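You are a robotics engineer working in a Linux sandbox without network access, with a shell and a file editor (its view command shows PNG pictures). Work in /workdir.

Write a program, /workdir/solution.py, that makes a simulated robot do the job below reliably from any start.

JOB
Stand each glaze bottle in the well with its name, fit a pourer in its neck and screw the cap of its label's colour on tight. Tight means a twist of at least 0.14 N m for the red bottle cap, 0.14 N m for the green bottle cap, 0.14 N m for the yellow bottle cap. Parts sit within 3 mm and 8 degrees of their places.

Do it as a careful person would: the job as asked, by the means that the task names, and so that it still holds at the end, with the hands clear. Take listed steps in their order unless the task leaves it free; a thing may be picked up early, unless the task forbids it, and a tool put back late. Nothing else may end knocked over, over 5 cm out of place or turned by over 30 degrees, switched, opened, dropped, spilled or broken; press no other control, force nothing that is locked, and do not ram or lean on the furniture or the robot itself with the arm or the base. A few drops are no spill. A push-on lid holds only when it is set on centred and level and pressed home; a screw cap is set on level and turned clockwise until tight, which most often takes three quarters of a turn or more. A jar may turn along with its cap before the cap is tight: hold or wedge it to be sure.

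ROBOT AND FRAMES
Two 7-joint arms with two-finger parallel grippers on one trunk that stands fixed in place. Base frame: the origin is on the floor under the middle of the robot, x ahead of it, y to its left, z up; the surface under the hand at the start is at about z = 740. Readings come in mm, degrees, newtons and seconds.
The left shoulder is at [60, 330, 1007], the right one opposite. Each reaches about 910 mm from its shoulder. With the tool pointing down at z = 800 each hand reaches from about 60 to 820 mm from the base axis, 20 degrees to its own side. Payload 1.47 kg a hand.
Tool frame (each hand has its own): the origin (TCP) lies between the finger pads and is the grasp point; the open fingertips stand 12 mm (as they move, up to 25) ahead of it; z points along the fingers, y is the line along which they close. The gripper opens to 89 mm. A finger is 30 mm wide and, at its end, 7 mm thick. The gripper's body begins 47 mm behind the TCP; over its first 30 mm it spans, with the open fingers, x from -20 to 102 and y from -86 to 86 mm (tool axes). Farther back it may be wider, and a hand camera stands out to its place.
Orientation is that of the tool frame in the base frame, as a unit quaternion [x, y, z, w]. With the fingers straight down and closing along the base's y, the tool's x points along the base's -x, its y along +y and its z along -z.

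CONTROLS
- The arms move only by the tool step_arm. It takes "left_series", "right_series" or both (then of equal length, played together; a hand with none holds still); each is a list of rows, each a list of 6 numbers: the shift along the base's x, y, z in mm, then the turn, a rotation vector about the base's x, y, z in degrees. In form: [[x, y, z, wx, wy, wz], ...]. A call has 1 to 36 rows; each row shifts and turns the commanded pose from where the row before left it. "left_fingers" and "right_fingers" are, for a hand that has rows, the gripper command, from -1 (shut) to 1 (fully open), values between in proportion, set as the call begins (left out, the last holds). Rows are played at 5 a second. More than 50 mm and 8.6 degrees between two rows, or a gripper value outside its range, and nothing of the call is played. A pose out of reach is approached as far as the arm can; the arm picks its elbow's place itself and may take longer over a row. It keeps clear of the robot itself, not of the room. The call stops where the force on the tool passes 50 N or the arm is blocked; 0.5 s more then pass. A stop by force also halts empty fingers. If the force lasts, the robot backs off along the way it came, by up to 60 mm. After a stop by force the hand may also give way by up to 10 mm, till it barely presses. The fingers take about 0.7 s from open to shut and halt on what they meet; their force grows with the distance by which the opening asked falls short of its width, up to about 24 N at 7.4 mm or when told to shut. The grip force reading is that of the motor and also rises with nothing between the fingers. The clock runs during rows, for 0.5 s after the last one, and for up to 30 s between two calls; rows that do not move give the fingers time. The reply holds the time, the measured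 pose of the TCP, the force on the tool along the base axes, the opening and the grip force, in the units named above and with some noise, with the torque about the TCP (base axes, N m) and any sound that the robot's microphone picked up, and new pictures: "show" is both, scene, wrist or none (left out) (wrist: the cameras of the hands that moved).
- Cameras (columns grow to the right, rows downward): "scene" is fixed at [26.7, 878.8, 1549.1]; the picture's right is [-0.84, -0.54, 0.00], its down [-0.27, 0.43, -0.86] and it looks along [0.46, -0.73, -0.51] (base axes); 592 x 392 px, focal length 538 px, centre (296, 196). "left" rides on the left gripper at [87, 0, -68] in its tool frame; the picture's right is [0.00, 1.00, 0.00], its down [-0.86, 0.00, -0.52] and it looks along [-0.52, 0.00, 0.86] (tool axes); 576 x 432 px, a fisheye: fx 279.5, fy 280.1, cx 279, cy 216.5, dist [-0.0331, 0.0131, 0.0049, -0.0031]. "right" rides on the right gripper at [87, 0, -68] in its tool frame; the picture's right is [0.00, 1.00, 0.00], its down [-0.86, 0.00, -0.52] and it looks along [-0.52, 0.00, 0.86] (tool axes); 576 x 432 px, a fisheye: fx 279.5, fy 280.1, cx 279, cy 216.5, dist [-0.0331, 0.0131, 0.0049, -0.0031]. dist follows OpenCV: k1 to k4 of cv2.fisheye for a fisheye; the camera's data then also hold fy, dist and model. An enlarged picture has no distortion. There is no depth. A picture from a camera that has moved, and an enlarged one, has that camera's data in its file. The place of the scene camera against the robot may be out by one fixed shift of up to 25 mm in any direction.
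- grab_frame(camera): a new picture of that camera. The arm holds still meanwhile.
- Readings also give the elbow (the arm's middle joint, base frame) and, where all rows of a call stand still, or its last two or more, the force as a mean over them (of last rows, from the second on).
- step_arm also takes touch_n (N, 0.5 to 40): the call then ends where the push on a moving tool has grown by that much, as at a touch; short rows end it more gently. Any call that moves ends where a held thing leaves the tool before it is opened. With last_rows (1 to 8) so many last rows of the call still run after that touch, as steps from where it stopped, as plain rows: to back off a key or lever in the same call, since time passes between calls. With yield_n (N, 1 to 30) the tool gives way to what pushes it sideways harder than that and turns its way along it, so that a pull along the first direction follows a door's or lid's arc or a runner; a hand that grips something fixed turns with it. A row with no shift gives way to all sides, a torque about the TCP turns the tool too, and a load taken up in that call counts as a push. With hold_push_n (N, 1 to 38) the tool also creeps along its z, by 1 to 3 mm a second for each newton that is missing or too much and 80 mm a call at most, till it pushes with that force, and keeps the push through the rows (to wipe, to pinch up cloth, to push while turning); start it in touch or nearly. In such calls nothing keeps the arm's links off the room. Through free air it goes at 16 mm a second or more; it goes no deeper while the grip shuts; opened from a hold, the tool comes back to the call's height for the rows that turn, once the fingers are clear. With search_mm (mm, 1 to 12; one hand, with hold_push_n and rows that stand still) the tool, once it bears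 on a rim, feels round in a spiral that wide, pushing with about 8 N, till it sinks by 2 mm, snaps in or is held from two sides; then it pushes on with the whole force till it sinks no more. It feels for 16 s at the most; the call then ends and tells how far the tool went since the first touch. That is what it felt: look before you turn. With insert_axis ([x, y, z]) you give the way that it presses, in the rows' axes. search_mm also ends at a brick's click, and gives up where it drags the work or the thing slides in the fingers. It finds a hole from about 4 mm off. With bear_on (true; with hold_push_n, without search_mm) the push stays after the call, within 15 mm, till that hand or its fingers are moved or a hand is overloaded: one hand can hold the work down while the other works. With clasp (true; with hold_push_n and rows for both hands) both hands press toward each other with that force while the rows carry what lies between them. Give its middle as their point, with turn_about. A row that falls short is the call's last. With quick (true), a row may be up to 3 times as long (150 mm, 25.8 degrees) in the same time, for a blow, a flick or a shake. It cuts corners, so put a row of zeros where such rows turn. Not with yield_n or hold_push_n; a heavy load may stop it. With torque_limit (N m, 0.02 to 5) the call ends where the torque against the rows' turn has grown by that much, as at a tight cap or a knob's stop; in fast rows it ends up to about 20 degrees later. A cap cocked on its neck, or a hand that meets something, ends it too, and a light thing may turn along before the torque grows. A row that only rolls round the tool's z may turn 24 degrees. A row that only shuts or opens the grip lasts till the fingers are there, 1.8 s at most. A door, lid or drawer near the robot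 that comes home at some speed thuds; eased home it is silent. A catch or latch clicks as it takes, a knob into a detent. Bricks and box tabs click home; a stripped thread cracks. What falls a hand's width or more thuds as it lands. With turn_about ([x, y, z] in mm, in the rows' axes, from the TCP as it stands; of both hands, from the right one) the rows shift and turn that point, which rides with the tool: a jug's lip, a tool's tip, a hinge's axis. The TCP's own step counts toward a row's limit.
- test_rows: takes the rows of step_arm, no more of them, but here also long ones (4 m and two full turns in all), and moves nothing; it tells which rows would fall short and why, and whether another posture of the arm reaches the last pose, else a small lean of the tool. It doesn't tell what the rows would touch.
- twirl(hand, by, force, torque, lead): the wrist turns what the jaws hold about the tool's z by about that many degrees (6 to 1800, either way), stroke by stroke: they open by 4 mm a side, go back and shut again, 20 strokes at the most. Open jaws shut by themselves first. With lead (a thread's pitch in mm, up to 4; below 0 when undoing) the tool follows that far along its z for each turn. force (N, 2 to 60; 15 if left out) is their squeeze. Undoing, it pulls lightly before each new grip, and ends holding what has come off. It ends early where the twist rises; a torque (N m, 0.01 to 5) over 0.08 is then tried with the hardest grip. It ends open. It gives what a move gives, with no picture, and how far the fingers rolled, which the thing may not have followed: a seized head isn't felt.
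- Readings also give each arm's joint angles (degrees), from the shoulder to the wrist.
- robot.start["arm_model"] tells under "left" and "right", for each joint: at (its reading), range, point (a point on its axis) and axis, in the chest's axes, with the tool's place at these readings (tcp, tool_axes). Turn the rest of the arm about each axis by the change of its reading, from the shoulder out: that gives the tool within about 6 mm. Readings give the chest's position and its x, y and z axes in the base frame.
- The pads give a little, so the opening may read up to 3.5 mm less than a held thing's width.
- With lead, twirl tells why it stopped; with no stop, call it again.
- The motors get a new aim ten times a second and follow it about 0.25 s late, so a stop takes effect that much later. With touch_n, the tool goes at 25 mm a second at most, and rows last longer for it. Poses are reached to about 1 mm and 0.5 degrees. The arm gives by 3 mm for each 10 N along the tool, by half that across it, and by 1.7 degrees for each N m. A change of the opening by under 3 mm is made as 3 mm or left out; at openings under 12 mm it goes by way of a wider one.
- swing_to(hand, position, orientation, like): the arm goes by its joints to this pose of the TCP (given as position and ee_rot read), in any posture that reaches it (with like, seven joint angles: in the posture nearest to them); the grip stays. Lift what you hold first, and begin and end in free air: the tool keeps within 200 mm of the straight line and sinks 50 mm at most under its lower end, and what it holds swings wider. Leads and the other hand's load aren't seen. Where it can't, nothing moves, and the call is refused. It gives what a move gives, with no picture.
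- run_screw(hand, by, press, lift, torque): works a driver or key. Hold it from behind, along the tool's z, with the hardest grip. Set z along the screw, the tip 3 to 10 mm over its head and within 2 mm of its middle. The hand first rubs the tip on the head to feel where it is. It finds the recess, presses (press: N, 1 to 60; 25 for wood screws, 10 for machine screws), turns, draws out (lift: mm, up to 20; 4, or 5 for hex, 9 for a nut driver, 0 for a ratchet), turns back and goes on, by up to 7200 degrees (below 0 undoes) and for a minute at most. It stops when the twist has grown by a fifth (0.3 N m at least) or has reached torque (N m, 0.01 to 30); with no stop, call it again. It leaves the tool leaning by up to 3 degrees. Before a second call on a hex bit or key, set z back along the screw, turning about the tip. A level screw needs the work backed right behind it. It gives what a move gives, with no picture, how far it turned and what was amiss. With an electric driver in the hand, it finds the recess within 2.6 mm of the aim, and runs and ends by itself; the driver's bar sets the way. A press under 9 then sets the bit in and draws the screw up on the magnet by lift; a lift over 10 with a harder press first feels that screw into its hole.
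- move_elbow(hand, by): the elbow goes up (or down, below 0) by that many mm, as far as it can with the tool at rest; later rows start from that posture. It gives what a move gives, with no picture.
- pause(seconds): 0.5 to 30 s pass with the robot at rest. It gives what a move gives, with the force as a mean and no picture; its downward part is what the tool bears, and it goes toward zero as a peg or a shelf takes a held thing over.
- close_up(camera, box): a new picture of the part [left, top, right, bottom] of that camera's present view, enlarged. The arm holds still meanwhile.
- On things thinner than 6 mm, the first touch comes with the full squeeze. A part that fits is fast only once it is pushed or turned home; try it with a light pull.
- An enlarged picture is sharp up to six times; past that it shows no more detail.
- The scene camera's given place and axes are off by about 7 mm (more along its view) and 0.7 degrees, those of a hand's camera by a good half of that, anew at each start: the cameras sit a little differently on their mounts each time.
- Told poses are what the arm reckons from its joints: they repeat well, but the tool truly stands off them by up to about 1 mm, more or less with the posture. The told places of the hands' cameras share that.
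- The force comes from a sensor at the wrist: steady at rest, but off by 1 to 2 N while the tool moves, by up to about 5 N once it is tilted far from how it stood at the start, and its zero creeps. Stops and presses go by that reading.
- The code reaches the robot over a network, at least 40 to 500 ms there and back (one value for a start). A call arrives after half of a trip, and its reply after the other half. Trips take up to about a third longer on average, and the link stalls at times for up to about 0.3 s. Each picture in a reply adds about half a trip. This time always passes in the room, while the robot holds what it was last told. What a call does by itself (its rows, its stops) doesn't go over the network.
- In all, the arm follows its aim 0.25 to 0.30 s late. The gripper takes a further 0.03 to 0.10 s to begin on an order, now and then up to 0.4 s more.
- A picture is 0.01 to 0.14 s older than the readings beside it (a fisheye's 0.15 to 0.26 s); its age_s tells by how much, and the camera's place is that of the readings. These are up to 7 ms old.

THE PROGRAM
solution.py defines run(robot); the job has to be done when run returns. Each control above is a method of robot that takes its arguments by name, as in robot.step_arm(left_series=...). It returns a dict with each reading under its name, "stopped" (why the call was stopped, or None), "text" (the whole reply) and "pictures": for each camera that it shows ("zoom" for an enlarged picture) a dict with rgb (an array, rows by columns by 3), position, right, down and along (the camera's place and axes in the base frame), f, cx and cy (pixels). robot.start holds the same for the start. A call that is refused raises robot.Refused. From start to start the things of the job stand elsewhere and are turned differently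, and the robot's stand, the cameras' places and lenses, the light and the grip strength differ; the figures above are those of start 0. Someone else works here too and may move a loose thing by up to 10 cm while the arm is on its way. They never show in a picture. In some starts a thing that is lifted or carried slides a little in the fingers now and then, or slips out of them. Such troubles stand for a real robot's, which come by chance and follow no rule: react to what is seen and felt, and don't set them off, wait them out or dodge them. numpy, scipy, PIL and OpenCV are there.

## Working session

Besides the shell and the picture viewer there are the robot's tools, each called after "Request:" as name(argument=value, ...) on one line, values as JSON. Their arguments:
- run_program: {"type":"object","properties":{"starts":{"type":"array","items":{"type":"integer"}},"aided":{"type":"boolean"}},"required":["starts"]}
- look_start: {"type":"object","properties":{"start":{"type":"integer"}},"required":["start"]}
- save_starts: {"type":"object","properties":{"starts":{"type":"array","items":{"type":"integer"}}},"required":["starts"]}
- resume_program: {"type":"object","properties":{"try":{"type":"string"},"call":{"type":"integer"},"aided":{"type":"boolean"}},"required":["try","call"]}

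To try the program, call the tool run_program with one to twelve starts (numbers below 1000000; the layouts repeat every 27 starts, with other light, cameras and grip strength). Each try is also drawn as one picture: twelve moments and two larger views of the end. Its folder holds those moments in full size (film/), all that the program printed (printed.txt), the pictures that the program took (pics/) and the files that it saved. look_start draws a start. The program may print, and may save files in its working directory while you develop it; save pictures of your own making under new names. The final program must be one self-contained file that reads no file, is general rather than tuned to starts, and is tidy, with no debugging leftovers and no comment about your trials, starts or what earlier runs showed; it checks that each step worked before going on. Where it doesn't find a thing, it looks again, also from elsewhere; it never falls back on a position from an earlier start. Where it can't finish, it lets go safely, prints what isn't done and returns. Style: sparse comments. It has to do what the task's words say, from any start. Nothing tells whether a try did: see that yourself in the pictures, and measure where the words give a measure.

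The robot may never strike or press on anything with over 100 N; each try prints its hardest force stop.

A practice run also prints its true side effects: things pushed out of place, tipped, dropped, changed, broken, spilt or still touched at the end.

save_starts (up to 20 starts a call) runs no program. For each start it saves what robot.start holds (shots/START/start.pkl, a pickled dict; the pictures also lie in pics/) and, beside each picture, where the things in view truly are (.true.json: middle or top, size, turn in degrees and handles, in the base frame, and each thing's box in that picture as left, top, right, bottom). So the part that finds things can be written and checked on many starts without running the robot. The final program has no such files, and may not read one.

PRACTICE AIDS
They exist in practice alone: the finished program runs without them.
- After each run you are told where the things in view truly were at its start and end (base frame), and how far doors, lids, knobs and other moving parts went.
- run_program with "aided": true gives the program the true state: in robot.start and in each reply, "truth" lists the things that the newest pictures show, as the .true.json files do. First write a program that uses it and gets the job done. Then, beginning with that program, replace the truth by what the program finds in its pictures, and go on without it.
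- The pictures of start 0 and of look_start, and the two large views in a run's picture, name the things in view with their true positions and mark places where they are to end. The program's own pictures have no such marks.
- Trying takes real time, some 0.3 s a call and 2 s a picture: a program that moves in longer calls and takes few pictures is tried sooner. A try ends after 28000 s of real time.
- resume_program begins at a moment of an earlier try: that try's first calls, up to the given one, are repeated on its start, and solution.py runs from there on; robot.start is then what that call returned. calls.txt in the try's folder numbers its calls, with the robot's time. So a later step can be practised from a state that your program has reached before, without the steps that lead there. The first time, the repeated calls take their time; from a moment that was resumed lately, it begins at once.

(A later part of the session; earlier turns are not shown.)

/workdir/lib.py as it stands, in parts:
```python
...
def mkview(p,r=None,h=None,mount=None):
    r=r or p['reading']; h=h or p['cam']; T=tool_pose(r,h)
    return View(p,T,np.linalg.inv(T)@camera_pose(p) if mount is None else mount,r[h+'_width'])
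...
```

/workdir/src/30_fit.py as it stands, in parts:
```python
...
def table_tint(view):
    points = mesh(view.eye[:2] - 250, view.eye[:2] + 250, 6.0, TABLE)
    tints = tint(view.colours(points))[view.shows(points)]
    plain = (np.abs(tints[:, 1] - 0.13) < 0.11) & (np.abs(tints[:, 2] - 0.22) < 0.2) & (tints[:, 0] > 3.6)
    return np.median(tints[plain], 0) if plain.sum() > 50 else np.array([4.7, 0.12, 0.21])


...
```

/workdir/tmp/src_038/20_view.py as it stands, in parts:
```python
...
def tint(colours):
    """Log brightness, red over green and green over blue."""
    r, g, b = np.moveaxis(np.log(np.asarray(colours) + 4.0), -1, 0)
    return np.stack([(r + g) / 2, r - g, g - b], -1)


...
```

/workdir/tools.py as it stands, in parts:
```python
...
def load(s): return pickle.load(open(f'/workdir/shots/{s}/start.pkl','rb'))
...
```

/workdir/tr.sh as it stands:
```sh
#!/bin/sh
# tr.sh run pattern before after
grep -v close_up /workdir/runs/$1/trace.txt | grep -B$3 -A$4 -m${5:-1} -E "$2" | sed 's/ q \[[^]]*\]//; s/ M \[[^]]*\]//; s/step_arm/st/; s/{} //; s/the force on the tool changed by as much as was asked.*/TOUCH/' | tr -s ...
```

```bash
cd /workdir && cat > tmp/d4.py <<'E'
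from lib import *
rows=[];ns=sorted(int(d) for d in os.listdir('shots')) if (os:=__import__('os')) else 0
for n in ns:
    S=load(n); r=[]
    for h in ('left','right'):
        p=S['pictures'][h]; v=mkview(p,S,h); t=table_tint(v)
        im=p['rgb'].astype(float); patch=im[412:428,200:380]
        white=tint(patch.reshape(-1,3).mean(0))
        noise=np.std(patch-cv2.GaussianBlur(patch,(0,0),2))
        g=im.mean(2); edge=np.percentile(np.abs(np.diff(g[285:330,150:200],axis=1)).max(1)/np.ptp(g[285:330,150:200],axis=1),50)
        r+=[*t,*white,noise,edge]
    rows.append(r)
R=np.array(rows); names=[h+'_'+k for h in 'LR' for k in ('tab','trg','tgb','wh','wrg','wgb','noise','sharp')]
for k,nm in enumerate(names):
    o=np.argsort(R[:,k]); print(nm,[(ns[i],round(float(R[i,k]),2)) for i in o[:3]],round(np.median(R[:,k]),2),[(ns[i],round(float(R[i,k]),2)) for i in o[-3:]])
E
PYTHONPATH=.:$PYTHONPATH python3 tmp/d4.py; cat src/40_parts.py | sed -n 95,232p
```

```text
L_tab [(1010, 4.43), (6, 4.53), (1030, 4.58)] 4.82 [(1071, 5.02), (1019, 5.03), (39, 5.04)]
L_trg [(15, 0.04), (1008, 0.05), (1025, 0.05)] 0.11 [(1049, 0.17), (1017, 0.17), (1000, 0.18)]
L_tgb [(20, 0.07), (1028, 0.11), (24, 0.11)] 0.18 [(1092, 0.27), (1017, 0.27), (1048, 0.3)]
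L_wh [(6, 4.5), (1028, 4.58), (1030, 4.62)] 5.0 [(1039, 5.37), (1005, 5.37), (1083, 5.44)]
L_wrg [(1008, -0.05), (1061, -0.05), (38, -0.04)] 0.02 [(22, 0.09), (1017, 0.1), (32, 0.1)]
L_wgb [(38, -0.05), (1085, -0.03), (1053, -0.03)] 0.06 [(25, 0.24), (3, 0.25), (21, 0.25)]
L_noise [(1073, 0.66), (1098, 0.7), (1045, 0.72)] 9.79 [(27, 18.99), (20, 22.43), (1097, 23.37)]
L_sharp [(1012, 0.22), (1057, 0.23), (1002, 0.23)] 0.38 [(1061, 0.55), (1011, 0.56), (1027, 0.56)]
R_tab [(1026, 4.27), (1044, 4.33), (1041, 4.37)] 4.62 [(1046, 4.87), (1039, 4.9), (1000, 5.12)]
R_trg [(1000, 0.03), (1041, 0.05), (1087, 0.05)] 0.12 [(1071, 0.2), (1015, 0.21), (1052, 0.22)]
R_tgb [(1000, 0.06), (1065, 0.13), (7, 0.14)] 0.22 [(1037, 0.29), (1017, 0.3), (1071, 0.32)]
R_wh [(1038, 4.5), (34, 4.58), (1044, 4.6)] 5.08 [(8, 5.42), (1039, 5.48), (502, 5.5)]
R_wrg [(1041, -0.08), (1087, -0.07), (1080, -0.06)] 0.02 [(1071, 0.12), (1015, 0.12), (1050, 0.14)]
R_wgb [(1041, -0.04), (4, -0.03), (1087, -0.03)] 0.04 [(1071, 0.2), (1084, 0.2), (1050, 0.21)]
R_noise [(1025, 0.66), (12, 0.66), (25, 0.69)] 8.05 [(29, 21.87), (0, 23.62), (13, 24.3)]
R_sharp [(1074, 0.17), (1080, 0.21), (1096, 0.24)] 0.38 [(1022, 0.52), (1084, 0.52), (502, 0.66)]
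              [(0, 0, 11, 13)],
              width=12, hold=19.2, depth=5, floor=14, run_in=50, entry=9, leans=(67, 90, 117, 180), mark=11)
CAP = Kind("cap", cap_outline, ((0, 0, 16.7, 0, 35),), balls((-7, 7), (-7, 7), (9, 26), 10),
           width=33.5, hold=22, depth=10, floor=3, run_in=55, entry=8.5, leans=(90, 180), mark=17.5)


@dataclass(eq=False)
class Part:
    kind: Kind
    colour: str
    frame: np.ndarray
    seated: bool = False
    fallen: bool = False

    def __str__(self):
        return f"{self.colour or 'white'} {self.kind.name}"

    @property
    def middle(self):
        return place(self.frame, self.kind.height / 2 * UP)

    @property
    def top(self):
        return place(self.frame, self.kind.height * UP)

    @property
    def lowest(self):
        aside, upward = np.abs(self.frame[2, :2]), self.frame[2, 2]
        return self.frame[2, 3] + min(z * upward - aside @ (x, y) - radius * length(aside)
                                      for x, y, radius, *ends in self.kind.prisms for z in ends)

    @property
    def width(self):
        return self.kind.waist[0] if self.fallen else self.kind.width

    def solids(self):
        return [Solid(self.frame, *prism) for prism in self.kind.prisms]

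    def outline(self, eye):
        edges = self.kind.outline(self.colour, eye)
        return edges[in_sight(edges[:, 0], eye, [Solid(np.eye(4), *prism) for prism in self.kind.prisms])]

    def spins(self):
        """The turns about its own axis after which it looks the same."""
        return [pose(rotation=turn(z=angle)) for angle in range(0, 360, 90 if self.kind is BOTTLE else 15)]

    def fit(self, views, solids, slack, reach, axes=np.eye(3)):
        """Refines the pose, with that slack along and about the axes; returns the share of the outline found."""
        pivot = pose(place(self.frame, self.kind.hold * UP), axes)
        rest = np.linalg.inv(pivot) @ self.frame
        self.frame, share = fit(views, self.outline, lambda state: pivot @ nudge(state) @ rest,
                                np.maximum(slack, 0.003), (reach, 0.6 * reach, 1.5, 1.2, 1.2), solids)
        return share

    def fit_resting(self, views, solids, reach=4.0):
        if self.fallen:
            return self.fit(views, solids, (reach, reach, 0.4, 1, 1, 15), reach)
        return self.fit(views, solids, (reach, reach, 1, 0, 0, 12 * (self.kind is BOTTLE)), reach)

    def holds(self, tilts=None):
        """Tool poses, in the part's frame, in which the fingers take it."""
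        kind, holds = self.kind, []
        for tilt in tilts or (0, 10, -10, 20, -20, 30, -30, 40, 50, 58) + (5, -5) * (kind is not BOTTLE):
            sine, cosine = np.abs(turn(y=tilt)[2, [0, 2]])
            lowest = kind.floor + kind.depth * cosine
            # How far from the pad's lower side the part is held; the slightest tilt serves close to a wall.
            inset = 22 if abs(tilt) == 5 else np.clip((kind.hold - lowest) / (sine + 1e-9), 6, 15)
            pad = np.array([np.sign(tilt) * (inset - 15), 0, fingertip(kind.width) - kind.depth])
            hold = pose(max(kind.hold, lowest + inset * sine) * UP, pointing(0, tilt)) @ pose(-pad)
            holds += [spin @ hold for spin in self.spins()]
        return np.array(holds)

    def waist_holds(self):
        """Tool poses, in the part's frame, in which the fingers take it from above however it lies."""
        width, height = self.kind.waist
        around = [pose(height * UP, pointing(0, tilt)) for tilt in range(0, 360, 10)]
        by_the_ends = [pose(height * UP, turn(x=side)) for side in (90, -90) if self.kind is CAP]
        holds = np.array([hold @ pose((aside, 0, 0.19 * width - fingertip(width)))
                          for hold in around + by_the_ends for aside in (0, -8, 8)])
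        body = np.array([ball for ball in hand_balls(width) if ball[2] < -60])
        holds = holds[[np.all(distance(self.solids(), place(self.frame @ hold, body[:, :3])) > body[:, 3] + 4)
                       for hold in holds]]
        holds = (np.array(self.spins())[:, None] @ holds).reshape(-1, 4, 4)
        return holds[from_above(self.frame @ holds)]


def resting(kind, colour, point, heading, tilt):
    """Such a part in that lean on a level surface, with its mark over this point of the surface."""
    frame = pose(point, turn(z=heading) @ turn(y=tilt)) @ pose(-kind.mark * UP)
    part = Part(kind, colour, frame, fallen=tilt > 0)
    part.frame = shifted(frame, (point[2] - part.lowest) * UP)
    return part


def ring_means(image, inner, outer, step, sectors=1):
    """The image's mean over each sector of a ring around every pixel."""
    count = int(np.ceil(outer / step))
    offsets = mesh((-count, -count), (count + 1, count + 1), 1.0, 0.0) * step
    ring = (length(offsets) >= inner) & (length(offsets) <= outer)
    sector = (bearing(offsets) % 360 * sectors / 360).astype(int)
    masks = [(ring & (sector == k)).astype(np.float32) for k in range(sectors)]
    return np.array([cv2.filter2D(image.astype(np.float32), -1, mask / mask.sum()) for mask in masks])


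def hue_masks(tints):
    _, red, yellow = np.moveaxis(tints, -1, 0)
    return {"red": (red > 0.45) & (yellow < 0.2), "green": (red < -0.3) & (yellow > 0.15),
            "yellow": (yellow > 1.0) & (np.abs(red - 0.1) < 0.17)}


def sightings(view, kind, fallen, centre, radius):
    """Colours, and points level with the centre, at which parts of this kind seem to rest, the likeliest first."""
    step = 1.5
    level = kind.showing(fallen)
    points = mesh(centre[:2] - radius - 25, centre[:2] + radius + 25, step, centre[2] + level)
    shown = view.shows(points)
    tints = (tint(view.colours(points)) - table_tint(view)) * shown[..., None]
    blue = blueness(tints)
    if kind is CAP:
        scores = {colour: ring_means(mask, 0, 16, step)[0] - ring_means(mask, 19, 24, step)[0] - 0.55
                  for colour, mask in hue_masks(tints).items()}
    elif kind is POURER:
        around = np.sort(ring_means(blue, 17, 22, step, 6), 0)
        dye = ring_means(np.abs(tints[..., 1] + 0.08), 0, 10, step)[0]
        scores = {None: ring_means(blue, 3, 10.5, step)[0] - np.maximum(around[-1], -0.6) - dye - 0.2}
    elif fallen:
        scores = {colour: ring_means(mask, 0, 20, step)[0] - 0.22 for colour, mask in hue_masks(tints).items()}
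    else:
        rim = ring_means(blue - 1.5 * np.maximum(tints[..., 1], -0.17), 9.7, 11.6, step, 6).min(0)
        bore = ring_means(blue + 2 * np.abs(tints[..., 1] + 0.2), 0, 7.5, step)[0]
        scores = {None: np.minimum(rim - bore - 0.25, rim + 0.1) - 0.1}
    shown &= length(points[..., :2] - centre[:2]) < radius
    found = []
    for colour, score in scores.items():
        score = cv2.GaussianBlur(score, (0, 0), 0.7)
        peaks = (score > 0) & (score == ndimage.maximum_filter(score, 21)) & shown
        found += [(value, colour, point - level * UP) for value, point in zip(score[peaks], points[peaks])]
    return [entry[1:] for entry in sorted(found, key=lambda entry: -entry[0])]
```

Request:
run_program(starts=[1041,1071,1087,1015,1050,1052,1017,1044,1039,1010,1008,1080])

```text
start 1041: the program ran to its end; ended at 797 s after 424 calls; force stops 0; side effects: none; picture: runs/046_start1041/film.png
truly, at the start (base frame, mm): cherry glaze bottle middle [757.0, -78.0, 804.0], turned -31.0 degrees; white pourer middle [662.0, 51.0, 752.0], turned 96.0 degrees; apple glaze bottle middle [498.0, 33.0, 804.0], turned 12.0 degrees; white pourer middle [518.0, -254.0, 752.0], turned -155.0 degrees; chilli glaze bottle middle [549.0, 114.0, 804.0], turned 39.0 degrees; white pourer middle [538.0, -115.0, 752.0], turned -60.0 degrees; red bottle cap middle [691.0, -314.0, 757.0], turned -110.0 degrees; green bottle cap middle [796.0, -303.0, 757.0], turned 116.0 degrees; yellow bottle cap middle [538.0, -309.0, 757.0], turned 75.0 degrees; ripe cherry middle [633.0, 338.0, 754.0], turned -115.0 degrees; ripe cherry middle [687.0, 340.0, 754.0], turned 44.0 degrees; ripe cherry middle [633.0, 391.0, 754.0], turned 178.0 degrees
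truly, at the end (base frame, mm): cherry glaze bottle middle [625.0, -34.0, 816.0], turned 1.0 degrees; white pourer middle [626.0, -34.0, 883.0], turned 82.0 degrees; apple glaze bottle middle [625.0, -115.0, 816.0], turned 90.0 degrees; white pourer middle [624.0, -115.0, 883.0], turned -124.0 degrees; chilli glaze bottle middle [625.0, -195.0, 816.0], turned 1.0 degrees; white pourer middle [625.0, -195.0, 883.0], turned 168.0 degrees; red bottle cap middle [625.0, -34.0, 883.0], turned -79.0 degrees; green bottle cap middle [625.0, -115.0, 883.0], turned 131.0 degrees; yellow bottle cap middle [625.0, -195.0, 883.0], turned 91.0 degrees; ripe cherry middle [633.0, 338.0, 754.0], turned -115.0 degrees; ripe cherry middle [633.0, 391.0, 754.0], turned 178.0 degrees; ripe cherry middle [634.0, 443.0, 754.0], turned 111.0 degrees
apple: the white pourer is not where it was

start 1071: the program ran to its end; ended at 852 s after 409 calls; force stops 0; side effects: none; picture: runs/046_start1071/film.png
truly, at the start (base frame, mm): cherry glaze bottle middle [695.0, 224.0, 804.0], turned -28.0 degrees; white pourer middle [578.0, -385.0, 752.0], turned 94.0 degrees; apple glaze bottle middle [622.0, 67.0, 804.0], turned 174.0 degrees; white pourer middle [640.0, -6.0, 752.0], turned -145.0 degrees; chilli glaze bottle middle [569.0, 290.0, 804.0], turned -54.0 degrees; white pourer middle [686.0, -367.0, 752.0], turned 180.0 degrees; red bottle cap middle [595.0, -225.0, 757.0], turned 59.0 degrees; green bottle cap middle [680.0, -269.0, 757.0], turned 8.0 degrees; yellow bottle cap middle [386.0, -356.0, 757.0], turned -166.0 degrees; ripe cherry middle [533.0, 388.0, 754.0], turned -115.0 degrees; ripe cherry middle [587.0, 390.0, 754.0], turned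 44.0 degrees; ripe cherry middle [533.0, 441.0, 754.0], turned 178.0 degrees; brass thumb nut middle [673.0, 352.0, 759.0], turned -90.0 degrees; ripe cherry middle [587.0, 439.0, 754.0], turned -23.0 degrees; shallow cherry dish middle [560.0, 440.0, 746.0], turned -90.0 degrees
truly, at the end (base frame, mm): cherry glaze bottle middle [525.0, 15.0, 816.0], turned -88.0 degrees; white pourer middle [525.0, -65.0, 883.0], turned 123.0 degrees; apple glaze bottle middle [525.0, -65.0, 816.0], turned 92.0 degrees; white pourer middle [525.0, -145.0, 883.0], turned -160.0 degrees; chilli glaze bottle middle [525.0, -145.0, 816.0], turned -179.0 degrees; white pourer middle [525.0, 15.0, 883.0], turned 154.0 degrees; red bottle cap middle [525.0, 15.0, 883.0], turned 106.0 degrees; green bottle cap middle [525.0, -65.0, 883.0], turned 47.0 degrees; yellow bottle cap middle [525.0, -145.0, 883.0], turned 150.0 degrees; ripe cherry middle [533.0, 388.0, 754.0], turned -115.0 degrees; ripe cherry middle [533.0, 441.0, 754.0], turned 178.0 degrees; ripe cherry middle [587.0, 390.0, 754.0], turned 44.0 degrees; ripe cherry middle [534.0, 493.0, 754.0], turned 111.0 degrees; shallow cherry dish middle [560.0, 440.0, 746.0], turned -90.0 degrees; ripe cherry middle [587.0, 439.0, 754.0], turned -23.0 degrees; ripe cherry middle [585.0, 490.0, 754.0], turned -90.0 degrees

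start 1087: the program ran to its end; ended at 944 s after 455 calls; force stops 0; side effects: none; picture: runs/046_start1087/film.png
truly, at the start (base frame, mm): cherry glaze bottle middle [575.0, 153.0, 804.0], turned 5.0 degrees; white pourer middle [719.0, -156.0, 752.0], turned 107.0 degrees; apple glaze bottle middle [690.0, 78.0, 804.0], turned 141.0 degrees; white pourer middle [455.0, -169.0, 752.0], turned -142.0 degrees; chilli glaze bottle middle [786.0, 31.0, 804.0], turned 164.0 degrees; white pourer middle [784.0, -247.0, 752.0], turned -152.0 degrees; red bottle cap middle [661.0, -277.0, 757.0], turned -179.0 degrees; green bottle cap middle [572.0, -342.0, 757.0], turned -108.0 degrees; yellow bottle cap middle [703.0, -82.0, 757.0], turned -40.0 degrees; ripe cherry middle [583.0, 388.0, 754.0], turned -115.0 degrees; ripe cherry middle [637.0, 390.0, 754.0], turned 44.0 degrees; ripe cherry middle [583.0, 441.0, 754.0], turned 178.0 degrees
truly, at the end (base frame, mm): cherry glaze bottle middle [575.0, 15.0, 816.0], turned -88.0 degrees; white pourer middle [575.0, 15.0, 883.0], turned 123.0 degrees; apple glaze bottle middle [575.0, -65.0, 816.0], turned 180.0 degrees; white pourer middle [575.0, -65.0, 883.0], turned -143.0 degrees; chilli glaze bottle middle [575.0, -145.0, 816.0], turned 180.0 degrees; white pourer middle [575.0, -145.0, 883.0], turned -137.0 degrees; red bottle cap middle [575.0, 15.0, 883.0], turned -147.0 degrees; green bottle cap middle [575.0, -65.0, 883.0], turned -164.0 degrees; yellow bottle cap middle [575.0, -145.0, 883.0], turned -40.0 degrees; ripe cherry middle [583.0, 388.0, 754.0], turned -115.0 degrees; ripe cherry middle [583.0, 441.0, 754.0], turned 178.0 degrees; ripe cherry middle [637.0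, 390.0, 754.0], turned 44.0 degrees; ripe cherry middle [584.0, 493.0, 754.0], turned 111.0 degrees; shallow cherry dish middle [610.0, 440.0, 746.0], turned -90.0 degrees; ripe cherry middle [637.0, 439.0, 754.0], turned -23.0 degrees
chilli: stopped in row 4 (left hand): the held thing left the tool; the commanded pose is now the measured one

start 1015: the program ran to its end; ended at 799 s after 408 calls; force stops 0; side effects: none; picture: runs/046_start1015/film.png
truly, at the start (base frame, mm): cherry glaze bottle middle [744.0, 220.0, 804.0], turned 147.0 degrees; white pourer middle [678.0, -316.0, 752.0], turned -31.0 degrees; apple glaze bottle middle [647.0, 185.0, 804.0], turned 65.0 degrees; white pourer middle [678.0, -86.0, 752.0], turned -128.0 degrees; chilli glaze bottle middle [567.0, 220.0, 804.0], turned 67.0 degrees; white pourer middle [773.0, -208.0, 752.0], turned -21.0 degrees; red bottle cap middle [749.0, 31.0, 757.0], turned -138.0 degrees; green bottle cap middle [637.0, -416.0, 757.0], turned 101.0 degrees; yellow bottle cap middle [700.0, -230.0, 757.0], turned -133.0 degrees; ripe cherry middle [583.0, 388.0, 754.0], turned -115.0 degrees; ripe cherry middle [583.0, 440.0, 754.0], turned 178.0 degrees; ripe cherry middle [637.0, 389.0, 754.0], turned 44.0 degrees; shallow cherry dish middle [610.0, 440.0, 746.0], turned -90.0 degrees; ripe cherry middle [637.0, 439.0, 754.0], turned -23.0 degrees; ripe cherry middle [584.0, 493.0, 754.0], turned 111.0 degrees; brass thumb nut middle [723.0, 352.0, 759.0], turned -90.0 degrees
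truly, at the end (base frame, mm): cherry glaze bottle middle [575.0, 15.0, 816.0], turned 91.0 degrees; white pourer middle [575.0, 14.0, 883.0], turned 16.0 degrees; apple glaze bottle middle [575.0, -65.0, 816.0], turned 1.0 degrees; white pourer middle [575.0, -145.0, 883.0], turned -126.0 degrees; chilli glaze bottle middle [575.0, -145.0, 816.0], turned 90.0 degrees; white pourer middle [576.0, -65.0, 883.0], turned -6.0 degrees; red bottle cap middle [575.0, 15.0, 883.0], turned -136.0 degrees; green bottle cap middle [575.0, -65.0, 883.0], turned 147.0 degrees; yellow bottle cap middle [575.0, -145.0, 883.0], turned -118.0 degrees; ripe cherry middle [583.0, 388.0, 754.0], turned -115.0 degrees; ripe cherry middle [583.0, 440.0, 754.0], turned 178.0 degrees; ripe cherry middle [637.0, 389.0, 754.0], turned 44.0 degrees; ripe cherry middle [584.0, 493.0, 754.0], turned 111.0 degrees; shallow cherry dish middle [610.0, 440.0, 746.0], turned -90.0 degrees; ripe cherry middle [637.0, 439.0, 754.0], turned -23.0 degrees
chilli: the yellow cap is not where it was

start 1050: the program ran to its end; ended at 910 s after 421 calls; force stops 0; side effects: none; picture: runs/046_start1050/film.png
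truly, at the start (base frame, mm): cherry glaze bottle middle [530.0, 155.0, 804.0], turned -18.0 degrees; white pourer middle [726.0, -304.0, 752.0], turned -116.0 degrees; apple glaze bottle middle [672.0, 218.0, 804.0], turned -178.0 degrees; white pourer middle [765.0, 2.0, 752.0], turned -6.0 degrees; chilli glaze bottle middle [682.0, 152.0, 804.0], turned -10.0 degrees; white pourer middle [726.0, -170.0, 752.0], turned 120.0 degrees; red bottle cap middle [457.0, -229.0, 757.0], turned 90.0 degrees; green bottle cap middle [583.0, -254.0, 757.0], turned -75.0 degrees; yellow bottle cap middle [691.0, -85.0, 757.0], turned -79.0 degrees; ripe cherry middle [583.0, 388.0, 754.0], turned -115.0 degrees; ripe cherry middle [583.0, 440.0, 754.0], turned 178.0 degrees; ripe cherry middle [637.0, 389.0, 754.0], turned 44.0 degrees; shallow cherry dish middle [610.0, 440.0, 746.0], turned -90.0 degrees; ripe cherry middle [637.0, 439.0, 754.0], turned -23.0 degrees; ripe cherry middle [584.0, 493.0, 754.0], turned 111.0 degrees; brass thumb nut middle [723.0, 352.0, 759.0], turned -90.0 degrees
truly, at the end (base frame, mm): cherry glaze bottle middle [575.0, 15.0, 816.0], turned -88.0 degrees; white pourer middle [576.0, 15.0, 883.0], turned -82.0 degrees; apple glaze bottle middle [575.0, -65.0, 816.0], turned 90.0 degrees; white pourer middle [575.0, -65.0, 883.0], turned -21.0 degrees; chilli glaze bottle middle [575.0, -144.0, 816.0], turned 91.0 degrees; white pourer middle [576.0, -144.0, 883.0], turned 120.0 degrees; red bottle cap middle [575.0, 15.0, 883.0], turned 107.0 degrees; green bottle cap middle [575.0, -65.0, 883.0], turned 0.0 degrees; yellow bottle cap middle [575.0, -144.0, 883.0], turned -78.0 degrees; ripe cherry middle [583.0, 388.0, 754.0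], turned -115.0 degrees; ripe cherry middle [583.0, 440.0, 754.0], turned 178.0 degrees; ripe cherry middle [637.0, 389.0, 754.0], turned 44.0 degrees; ripe cherry middle [584.0, 493.0, 754.0], turned 111.0 degrees; shallow cherry dish middle [610.0, 440.0, 746.0], turned -90.0 degrees; ripe cherry middle [637.0, 439.0, 754.0], turned -23.0 degrees

start 1052: the program ran to its end; ended at 828 s after 421 calls; force stops 0; side effects: none; picture: runs/046_start1052/film.png
truly, at the start (base frame, mm): cherry glaze bottle middle [700.0, -44.0, 804.0], turned 32.0 degrees; white pourer middle [765.0, -194.0, 752.0], turned -19.0 degrees; apple glaze bottle middle [681.0, 92.0, 804.0], turned 40.0 degrees; white pourer middle [560.0, -260.0, 752.0], turned -121.0 degrees; chilli glaze bottle middle [773.0, 176.0, 804.0], turned 101.0 degrees; white pourer middle [570.0, -413.0, 752.0], turned -4.0 degrees; red bottle cap middle [768.0, -340.0, 757.0], turned 102.0 degrees; green bottle cap middle [855.0, -426.0, 757.0], turned 70.0 degrees; yellow bottle cap middle [721.0, -123.0, 757.0], turned 25.0 degrees; ripe cherry middle [583.0, 388.0, 754.0], turned -115.0 degrees; ripe cherry middle [637.0, 390.0, 754.0], turned 44.0 degrees; ripe cherry middle [583.0, 441.0, 754.0], turned 178.0 degrees; shallow cherry dish middle [610.0, 440.0, 746.0], turned -90.0 degrees; ripe cherry middle [637.0, 439.0, 754.0], turned -23.0 degrees; brass thumb nut middle [723.0, 352.0, 759.0], turned -90.0 degrees; ripe cherry middle [584.0, 493.0, 754.0], turned 111.0 degrees
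truly, at the end (base frame, mm): cherry glaze bottle middle [575.0, 16.0, 816.0], turned 0.0 degrees; white pourer middle [576.0, -65.0, 883.0], turned 11.0 degrees; apple glaze bottle middle [576.0, -64.0, 816.0], turned 1.0 degrees; white pourer middle [575.0, -145.0, 883.0], turned -102.0 degrees; chilli glaze bottle middle [575.0, -145.0, 816.0], turned 92.0 degrees; white pourer middle [575.0, 16.0, 883.0], turned 26.0 degrees; red bottle cap middle [575.0, 16.0, 883.0], turned -167.0 degrees; green bottle cap middle [576.0, -64.0, 883.0], turned 42.0 degrees; yellow bottle cap middle [575.0, -145.0, 883.0], turned 27.0 degrees; ripe cherry middle [583.0, 388.0, 754.0], turned -115.0 degrees; ripe cherry middle [583.0, 441.0, 754.0], turned 178.0 degrees; ripe cherry middle [637.0, 390.0, 754.0], turned 44.0 degrees; ripe cherry middle [584.0, 493.0, 754.0], turned 111.0 degrees; shallow cherry dish middle [610.0, 440.0, 746.0], turned -90.0 degrees; ripe cherry middle [637.0, 439.0, 754.0], turned -23.0 degrees

start 1017: the program ran to its end; ended at 838 s after 425 calls; force stops 0; side effects: none; picture: runs/046_start1017/film.png
truly, at the start (base frame, mm): cherry glaze bottle middle [695.0, 224.0, 804.0], turned -28.0 degrees; white pourer middle [578.0, -385.0, 752.0], turned 94.0 degrees; apple glaze bottle middle [622.0, 67.0, 804.0], turned 174.0 degrees; white pourer middle [640.0, -6.0, 752.0], turned -145.0 degrees; chilli glaze bottle middle [569.0, 290.0, 804.0], turned -54.0 degrees; white pourer middle [686.0, -367.0, 752.0], turned 180.0 degrees; red bottle cap middle [595.0, -225.0, 757.0], turned 59.0 degrees; green bottle cap middle [680.0, -269.0, 757.0], turned 8.0 degrees; yellow bottle cap middle [386.0, -356.0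, 757.0], turned -166.0 degrees; ripe cherry middle [533.0, 388.0, 754.0], turned -115.0 degrees
truly, at the end (base frame, mm): cherry glaze bottle middle [525.0, 15.0, 816.0], turned -89.0 degrees; white pourer middle [525.0, -65.0, 883.0], turned 123.0 degrees; apple glaze bottle middle [525.0, -65.0, 816.0], turned 92.0 degrees; white pourer middle [526.0, -144.0, 883.0], turned -159.0 degrees; chilli glaze bottle middle [526.0, -144.0, 816.0], turned -179.0 degrees; white pourer middle [525.0, 15.0, 883.0], turned 170.0 degrees; red bottle cap middle [525.0, 15.0, 883.0], turned 107.0 degrees; green bottle cap middle [525.0, -65.0, 883.0], turned 45.0 degrees; yellow bottle cap middle [526.0, -144.0, 883.0], turned 151.0 degrees; ripe cherry middle [533.0, 388.0, 754.0], turned -115.0 degrees; ripe cherry middle [533.0, 441.0, 754.0], turned 178.0 degrees; ripe cherry middle [587.0, 390.0, 754.0], turned 44.0 degrees; ripe cherry middle [534.0, 493.0, 754.0], turned 111.0 degrees; shallow cherry dish middle [560.0, 440.0, 746.0], turned -90.0 degrees; ripe cherry middle [587.0, 439.0, 754.0], turned -23.0 degrees; ripe cherry middle [585.0, 490.0, 754.0], turned -90.0 degrees
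apple: the green cap is not where it was

start 1044: the program ran to its end; ended at 929 s after 422 calls; force stops 0; side effects: none; picture: runs/046_start1044/film.png
truly, at the start (base frame, mm): cherry glaze bottle middle [695.0, 224.0, 804.0], turned -28.0 degrees; white pourer middle [578.0, -385.0, 752.0], turned 94.0 degrees; apple glaze bottle middle [622.0, 66.0, 804.0], turned 174.0 degrees; white pourer middle [640.0, -6.0, 752.0], turned -145.0 degrees; chilli glaze bottle middle [569.0, 290.0, 804.0], turned -54.0 degrees; white pourer middle [686.0, -367.0, 752.0], turned 180.0 degrees; red bottle cap middle [595.0, -225.0, 757.0], turned 59.0 degrees; green bottle cap middle [680.0, -269.0, 757.0], turned 8.0 degrees; yellow bottle cap middle [386.0, -356.0, 757.0], turned -166.0 degrees
truly, at the end (base frame, mm): cherry glaze bottle middle [525.0, 15.0, 816.0], turned -90.0 degrees; white pourer middle [525.0, -65.0, 883.0], turned 126.0 degrees; apple glaze bottle middle [525.0, -65.0, 816.0], turned 91.0 degrees; white pourer middle [525.0, -145.0, 883.0], turned -161.0 degrees; chilli glaze bottle middle [525.0, -144.0, 816.0], turned 180.0 degrees; white pourer middle [525.0, 15.0, 883.0], turned 151.0 degrees; red bottle cap middle [525.0, 15.0, 883.0], turned 105.0 degrees; green bottle cap middle [525.0, -65.0, 883.0], turned 39.0 degrees; yellow bottle cap middle [525.0, -144.0, 883.0], turned 149.0 degrees; ripe cherry middle [533.0, 388.0, 754.0], turned -115.0 degrees; ripe cherry middle [533.0, 440.0, 754.0], turned 178.0 degrees; ripe cherry middle [587.0, 389.0, 754.0], turned 44.0 degrees; ripe cherry middle [534.0, 493.0, 754.0], turned 111.0 degrees; shallow cherry dish middle [560.0, 440.0, 746.0], turned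 -90.0 degrees; ripe cherry middle [587.0, 439.0, 754.0], turned -23.0 degrees; ripe cherry middle [586.0, 490.0, 754.0], turned -90.0 degrees

start 1039: the program ran to its end; ended at 809 s after 413 calls; force stops 0; side effects: none; picture: runs/046_start1039/film.png
truly, at the start (base frame, mm): cherry glaze bottle middle [412.0, 72.0, 804.0], turned -92.0 degrees; white pourer middle [777.0, -506.0, 752.0], turned 145.0 degrees; apple glaze bottle middle [618.0, 30.0, 804.0], turned 50.0 degrees; white pourer middle [616.0, -454.0, 752.0], turned 162.0 degrees; chilli glaze bottle middle [611.0, 177.0, 804.0], turned -36.0 degrees; white pourer middle [503.0, -388.0, 752.0], turned 180.0 degrees; red bottle cap middle [655.0, -361.0, 757.0], turned 52.0 degrees; green bottle cap middle [391.0, -202.0, 757.0], turned -7.0 degrees; yellow bottle cap middle [662.0, -174.0, 757.0], turned -157.0 degrees; ripe cherry middle [533.0, 288.0, 754.0], turned -115.0 degrees; ripe cherry middle [587.0, 290.0, 754.0], turned 44.0 degrees; ripe cherry middle [533.0, 341.0, 754.0], turned 178.0 degrees; brass thumb nut middle [673.0, 252.0, 759.0], turned -90.0 degrees; ripe cherry middle [587.0, 339.0, 754.0], turned -23.0 degrees; shallow cherry dish middle [560.0, 340.0, 746.0], turned -90.0 degrees; brass thumb nut middle [673.0, 304.0, 759.0], turned -90.0 degrees
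truly, at the end (base frame, mm): cherry glaze bottle middle [526.0, -84.0, 816.0], turned -180.0 degrees; white pourer middle [525.0, -84.0, 883.0], turned 53.0 degrees; apple glaze bottle middle [525.0, -165.0, 816.0], turned 2.0 degrees; white pourer middle [525.0, -165.0, 883.0], turned -92.0 degrees; chilli glaze bottle middle [525.0, -244.0, 816.0], turned -89.0 degrees; white pourer middle [525.0, -244.0, 883.0], turned -149.0 degrees; red bottle cap middle [526.0, -84.0, 883.0], turned 98.0 degrees; green bottle cap middle [525.0, -165.0, 883.0], turned -35.0 degrees; yellow bottle cap middle [525.0, -244.0, 883.0], turned -155.0 degrees; ripe cherry middle [533.0, 288.0, 754.0], turned -115.0 degrees; ripe cherry middle [533.0, 341.0, 754.0], turned 178.0 degrees; ripe cherry middle [534.0, 393.0, 754.0], turned 111.0 degrees; shallow cherry dish middle [560.0, 340.0, 746.0], turned -90.0 degrees; ripe cherry middle [587.0, 290.0, 754.0], turned 44.0 degrees; ripe cherry middle [587.0, 339.0, 754.0], turned -23.0 degrees; ripe cherry middle [586.0, 390.0, 754.0], turned -90.0 degrees

start 1010: the program ran to its end; ended at 839 s after 475 calls; force stops 0; side effects: none; picture: runs/046_start1010/film.png
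truly, at the start (base frame, mm): cherry glaze bottle middle [693.0, -258.0, 804.0], turned 102.0 degrees; white pourer middle [615.0, -187.0, 752.0], turned 142.0 degrees; apple glaze bottle middle [549.0, 53.0, 804.0], turned -101.0 degrees; white pourer middle [730.0, -583.0, 752.0], turned 159.0 degrees; chilli glaze bottle middle [612.0, -65.0, 804.0], turned 4.0 degrees; white pourer middle [664.0, -404.0, 752.0], turned -179.0 degrees; red bottle cap middle [409.0, -314.0, 757.0], turned 34.0 degrees; green bottle cap middle [563.0, -466.0, 757.0], turned -143.0 degrees; yellow bottle cap middle [498.0, -474.0, 757.0], turned 44.0 degrees; ripe cherry middle [533.0, 238.0, 754.0], turned -115.0 degrees; ripe cherry middle [587.0, 240.0, 754.0], turned 44.0 degrees; brass thumb nut middle [673.0, 202.0, 759.0], turned -90.0 degrees; ripe cherry middle [533.0, 291.0, 754.0], turned 178.0 degrees; coil spring middle [725.0, 202.0, 777.0], turned -90.0 degrees
truly, at the end (base frame, mm): cherry glaze bottle middle [525.0, -135.0, 816.0], turned -179.0 degrees; white pourer middle [525.0, -214.0, 883.0], turned 142.0 degrees; apple glaze bottle middle [525.0, -214.0, 816.0], turned -89.0 degrees; white pourer middle [525.0, -135.0, 883.0], turned 114.0 degrees; chilli glaze bottle middle [525.0, -295.0, 816.0], turned 90.0 degrees; white pourer middle [525.0, -294.0, 883.0], turned -157.0 degrees; red bottle cap middle [525.0, -135.0, 883.0], turned 80.0 degrees; green bottle cap middle [525.0, -214.0, 883.0], turned -113.0 degrees; yellow bottle cap middle [525.0, -295.0, 883.0], turned 75.0 degrees; ripe cherry middle [533.0, 291.0, 754.0], turned 178.0 degrees; ripe cherry middle [534.0, 343.0, 754.0], turned 111.0 degrees; ripe cherry middle [533.0, 238.0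, 754.0], turned -115.0 degrees; shallow cherry dish middle [560.0, 290.0, 746.0], turned -90.0 degrees; ripe cherry middle [587.0, 289.0, 754.0], turned -23.0 degrees; ripe cherry middle [586.0, 340.0, 754.0], turned -90.0 degrees; ripe cherry middle [587.0, 240.0, 754.0], turned 44.0 degrees
chilli: stopped in row 4 (right hand): the held thing left the tool; the commanded pose is now the measured one
cherry: the white pourer is not where it was

start 1008: the program ran to its end; ended at 906 s after 513 calls; force stops 0; side effects: none; picture: runs/046_start1008/film.png
truly, at the start (base frame, mm): cherry glaze bottle middle [501.0, 160.0, 804.0], turned -178.0 degrees; white pourer middle [688.0, -451.0, 752.0], turned 78.0 degrees; apple glaze bottle middle [694.0, -24.0, 804.0], turned -117.0 degrees; white pourer middle [750.0, -155.0, 752.0], turned -71.0 degrees; chilli glaze bottle middle [667.0, 192.0, 804.0], turned -95.0 degrees; white pourer middle [543.0, -376.0, 752.0], turned -61.0 degrees; red bottle cap middle [516.0, -255.0, 757.0], turned 154.0 degrees; green bottle cap middle [681.0, -173.0, 757.0], turned 17.0 degrees; yellow bottle cap middle [701.0, -357.0, 757.0], turned -178.0 degrees; ripe cherry middle [583.0, 338.0, 754.0], turned -115.0 degrees; ripe cherry middle [637.0, 340.0, 754.0], turned 44.0 degrees; ripe cherry middle [583.0, 391.0, 754.0], turned 178.0 degrees; shallow cherry dish middle [610.0, 390.0, 746.0], turned -90.0 degrees; ripe cherry middle [637.0, 389.0, 754.0], turned -23.0 degrees; brass thumb nut middle [723.0, 302.0, 759.0], turned -90.0 degrees
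truly, at the end (base frame, mm): cherry glaze bottle middle [574.0, -35.0, 816.0], turned -180.0 degrees; white pourer middle [575.0, -115.0, 883.0], turned 32.0 degrees; apple glaze bottle middle [574.0, -115.0, 816.0], turned -179.0 degrees; white pourer middle [575.0, -195.0, 883.0], turned -67.0 degrees; chilli glaze bottle middle [575.0, -195.0, 816.0], turned -89.0 degrees; white pourer middle [575.0, -35.0, 883.0], turned -63.0 degrees; red bottle cap middle [574.0, -35.0, 883.0], turned -71.0 degrees; green bottle cap middle [574.0, -115.0, 883.0], turned 17.0 degrees; yellow bottle cap middle [575.0, -195.0, 883.0], turned -147.0 degrees; ripe cherry middle [583.0, 338.0, 754.0], turned -115.0 degrees; ripe cherry middle [583.0, 391.0, 754.0], turned 178.0 degrees; ripe cherry middle [584.0, 443.0, 754.0], turned 111.0 degrees; shallow cherry dish middle [610.0, 390.0, 746.0], turned -90.0 degrees; ripe cherry middle [637.0, 340.0, 754.0], turned 44.0 degrees; ripe cherry middle [637.0, 389.0, 754.0], turned -23.0 degrees; ripe cherry middle [635.0, 440.0, 754.0], turned -90.0 degrees
apple: the green bottle left the fingers

start 1080: the program ran to its end; ended at 925 s after 427 calls; force stops 0; side effects: none; picture: runs/046_start1080/film.png
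truly, at the start (base frame, mm): cherry glaze bottle middle [606.0, 185.0, 804.0], turned -16.0 degrees; white pourer middle [699.0, -72.0, 752.0], turned -61.0 degrees; apple glaze bottle middle [419.0, -77.0, 804.0], turned 162.0 degrees; white pourer middle [712.0, -209.0, 752.0], turned -163.0 degrees; chilli glaze bottle middle [712.0, -137.0, 804.0], turned -55.0 degrees; white pourer middle [525.0, -323.0, 752.0], turned 59.0 degrees; red bottle cap middle [636.0, -312.0, 757.0], turned -153.0 degrees; green bottle cap middle [785.0, -327.0, 757.0], turned 59.0 degrees; yellow bottle cap middle [624.0, -162.0, 757.0], turned 22.0 degrees; ripe cherry middle [533.0, 388.0, 754.0], turned -115.0 degrees; ripe cherry middle [587.0, 390.0, 754.0], turned 44.0 degrees; brass thumb nut middle [673.0, 352.0, 759.0], turned -90.0 degrees; ripe cherry middle [533.0, 441.0, 754.0], turned 178.0 degrees; shallow cherry dish middle [560.0, 440.0, 746.0], turned -90.0 degrees; ripe cherry middle [587.0, 439.0, 754.0], turned -23.0 degrees; coil spring middle [725.0, 352.0, 777.0], turned -90.0 degrees
truly, at the end (base frame, mm): cherry glaze bottle middle [525.0, 15.0, 816.0], turned -88.0 degrees; apple glaze bottle middle [525.0, -64.0, 816.0], turned 90.0 degrees; white pourer middle [525.0, 15.0, 883.0], turned -131.0 degrees; chilli glaze bottle middle [525.0, -145.0, 816.0], turned -89.0 degrees; white pourer middle [526.0, -144.0, 883.0], turned 15.0 degrees; red bottle cap middle [525.0, 15.0, 883.0], turned -106.0 degrees; green bottle cap middle [525.0, -64.0, 883.0], turned 90.0 degrees; yellow bottle cap middle [525.0, -145.0, 883.0], turned 24.0 degrees; ripe cherry middle [533.0, 388.0, 754.0], turned -115.0 degrees; ripe cherry middle [533.0, 441.0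, 754.0], turned 178.0 degrees; ripe cherry middle [587.0, 390.0, 754.0], turned 44.0 degrees; ripe cherry middle [534.0, 493.0, 754.0], turned 111.0 degrees; shallow cherry dish middle [560.0, 440.0, 746.0], turned -90.0 degrees; ripe cherry middle [587.0, 439.0, 754.0], turned -23.0 degrees; ripe cherry middle [585.0, 490.0, 754.0], turned -90.0 degrees
```

```bash
cd /workdir && for s in 1087 1010; do echo "== $s"; ./tr.sh 046_start$s "left the tool" 3 22 | grep -v -E "pause|way 0" | cut -c1-150; done; echo == 1008; grep -E "# (STEP|SETBACK|RELAY|grasp|confirm|inspect)" runs/046_start1008/trace.txt | tr -s ' ' | sed -n '/SETBACK/,/STEP fit/p' | cut -c1-110 | head -50
```

```text
== 1087
 # locate yellow bottle 0.8 [784.34 30.4 739.39] [-0.1 0. -0.04]
79 st l {'touch_n': 8} 117.9 [781.1, 31.3, 832.6] F [0.0, 0.2, -0.1] w 68.0 
80 st l {'left_fingers': -1.0} 119.9 [781.5, 31.3, 831.9] F [-0.5, 1.2, -0.1] w 46.1 
81 st l 121.7 [781.6, 31.7, 894.5] F [-0.7, 0.7, 2.1] w 23.2 stopped in row 4 (left hand): the held thing left the tool; the commanded pose is now the
 # SETBACK stopped in row 4 (left hand): the held thing left the tool; the commanded pose is now the measured one
83 st l 124.9 [772.1, 35.7, 953.4] F [-0.6, 0.1, -3.8] w 23.2 
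 # slide yellow bottle 0.65 [ -2.46 -0.84 -60.32]
86 st l 130.0 [770.8, 36.7, 1019.0] F [0.1, 0.2, -3.1] w 23.2 
87 st l 132.1 [734.1, 51.2, 1078.4] F [0.3, -0.1, -2.9] w 23.2 
 # slide yellow bottle 0.8 [-0.02 -0.16 -0.08]
90 st l 139.0 [433.2, 135.2, 1079.0] F [0.1, -0.1, -3.0] w 23.2 
91 st l 141.4 [434.0, 135.6, 970.5] F [0.1, -0.3, -3.1] w 23.2 
 # slide yellow bottle 0.76 [-0.64 0.09 -1.17]
94 st l {'touch_n': 10} 146.1 [434.9, 134.9, 917.9] F [-0.1, -0.1, -3.3] w 23.2 
95 st l {'touch_n': 5} 147.1 [435.1, 135.0, 919.4] F [0.0, -0.1, -3.2] w 23.2 
96 st l {'touch_n': 5} 151.1 [435.2, 135.2, 894.8] F [-0.1, 0.0, -2.4] w 23.2 stopped in row 16 (left hand): TOUCH
97 st l {'left_fingers': 0.348314606741573} 152.7 [435.3, 135.1, 894.8] F [0.0, 0.1, 0.1] w 60.0 
100 st l 156.4 [406.2, 134.4, 975.1] F [-0.1, 0.1, -0.1] w 60.0 
 # STEP stand it in its well green
101 swing_to l 158.5 [390.6, 160.0, 1045.5] F [-0.1, -0.2, 0.0] w 60.0 
== 1010
78 st r {'touch_n': 8} 94.7 [610.9, -64.1, 833.7] F [0.0, 0.1, -0.2] w 68.0 
79 st r {'touch_n': 8} 95.5 [611.3, -65.7, 833.6] F [0.1, 0.1, -0.1] w 68.0 
80 st r {'right_fingers': -1.0} 97.4 [611.3, -65.3, 833.9] F [-0.1, 0.5, -0.1] w 46.0 
81 st r 99.0 [611.1, -65.8, 892.7] F [0.0, 0.0, -3.5] w 23.6 stopped in row 4 (right hand): the held thing left the tool; the commanded pose is now th
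 # SETBACK stopped in row 4 (right hand): the held thing left the tool; the commanded pose is now the measured one
83 st r 101.7 [610.9, -65.9, 952.8] F [0.0, 0.1, -3.7] w 23.6 
 # slide yellow bottle 0.59 [ 6.34 0.2 -50.29]
86 st r 106.7 [611.8, -66.3, 1031.7] F [0.1, 0.2, -3.6] w 23.6 
87 st r 110.5 [384.2, 4.6, 1032.4] F [0.0, 0.1, -3.4] w 23.6 
88 st r 112.1 [384.7, 3.8, 961.2] F [-0.1, 0.3, -3.4] w 23.6 
 # slide yellow bottle 0.67 [ 0.05 -0. 0.01]
91 st r {'touch_n': 10} 117.8 [379.1, 5.0, 907.8] F [0.0, 0.3, -3.2] w 23.6 
92 st r {'touch_n': 5} 118.6 [378.9, 4.9, 908.8] F [-0.1, 0.2, -3.4] w 23.6 
93 st r {'touch_n': 5} 122.4 [379.1, 5.1, 883.1] F [0.1, 0.2, -2.5] w 23.6 stopped in row 16 (right hand): TOUCH
94 st r {'right_fingers': 0.348314606741573} 123.9 [379.1, 5.2, 883.1] F [0.0, 0.2, -0.3] w 60.4 
97 st r 126.8 [378.7, 5.4, 968.3] F [0.0, 0.3, -0.3] w 60.4 
 # STEP stand it in its well green
98 swing_to r 128.6 [359.0, -305.1, 1080.4] F [-0.1, 0.2, -0.1] w 60.4 
99 swing_to l 130.7 [354.5, 37.7, 1040.4] F [-0.1, -0.3, -0.7] w 88.8 
== 1008
 # SETBACK the green bottle left the fingers
 # STEP stand it in its well red
 # confirm green bottle [ 666.91 -144.43 762.91] -100 lean 90 0.09
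 # confirm green bottle [767.22 36.79 762.88] -22 lean 90 0.81
 # confirm green cap [ 681.31 -172.67 757.58] 0 lean 0 0.99
 # confirm white pourer [ 750.53 -155.14 751.86] 0 lean 0 0.78
 # grasp red bottle [501.19 158.45] left 1 1 tilt 0 open 68
 # inspect red bottle 0.76 [ 1. -1.11 -0.2 -0.15 -0.4 0.08] [575.35 -36.69 816.59]
 # STEP stand it in its well green
 # grasp green bottle [709.98 8.16] left 14 29 tilt 110 open 68
 # RELAY [401. 166.71] 90 90
 # confirm green bottle [457.34 133.62 763. ] -43 lean 89 0.83
 # confirm white pourer [568.38 316.29 752. ] 0 lean 0 0.17
 # grasp green bottle [402.07 165.86] left 20 33 tilt 50 open 68
 # RELAY [473.74 124.71] 89 0
 # confirm green bottle [474.65 124.94 804.57] 0 lean 0 1.0
 # confirm white pourer [567.89 316.17 751.97] 0 lean 0 0.16
 # grasp green bottle [474.65 124.94] left 1 2 tilt 0 open 68
 # inspect green bottle 0.79 [-0.03 -0.46 -0.24 -0.51 -0.04 -0.02] [ 574.76 -116.02 816.54]
 # STEP fit its pourer yellow
```

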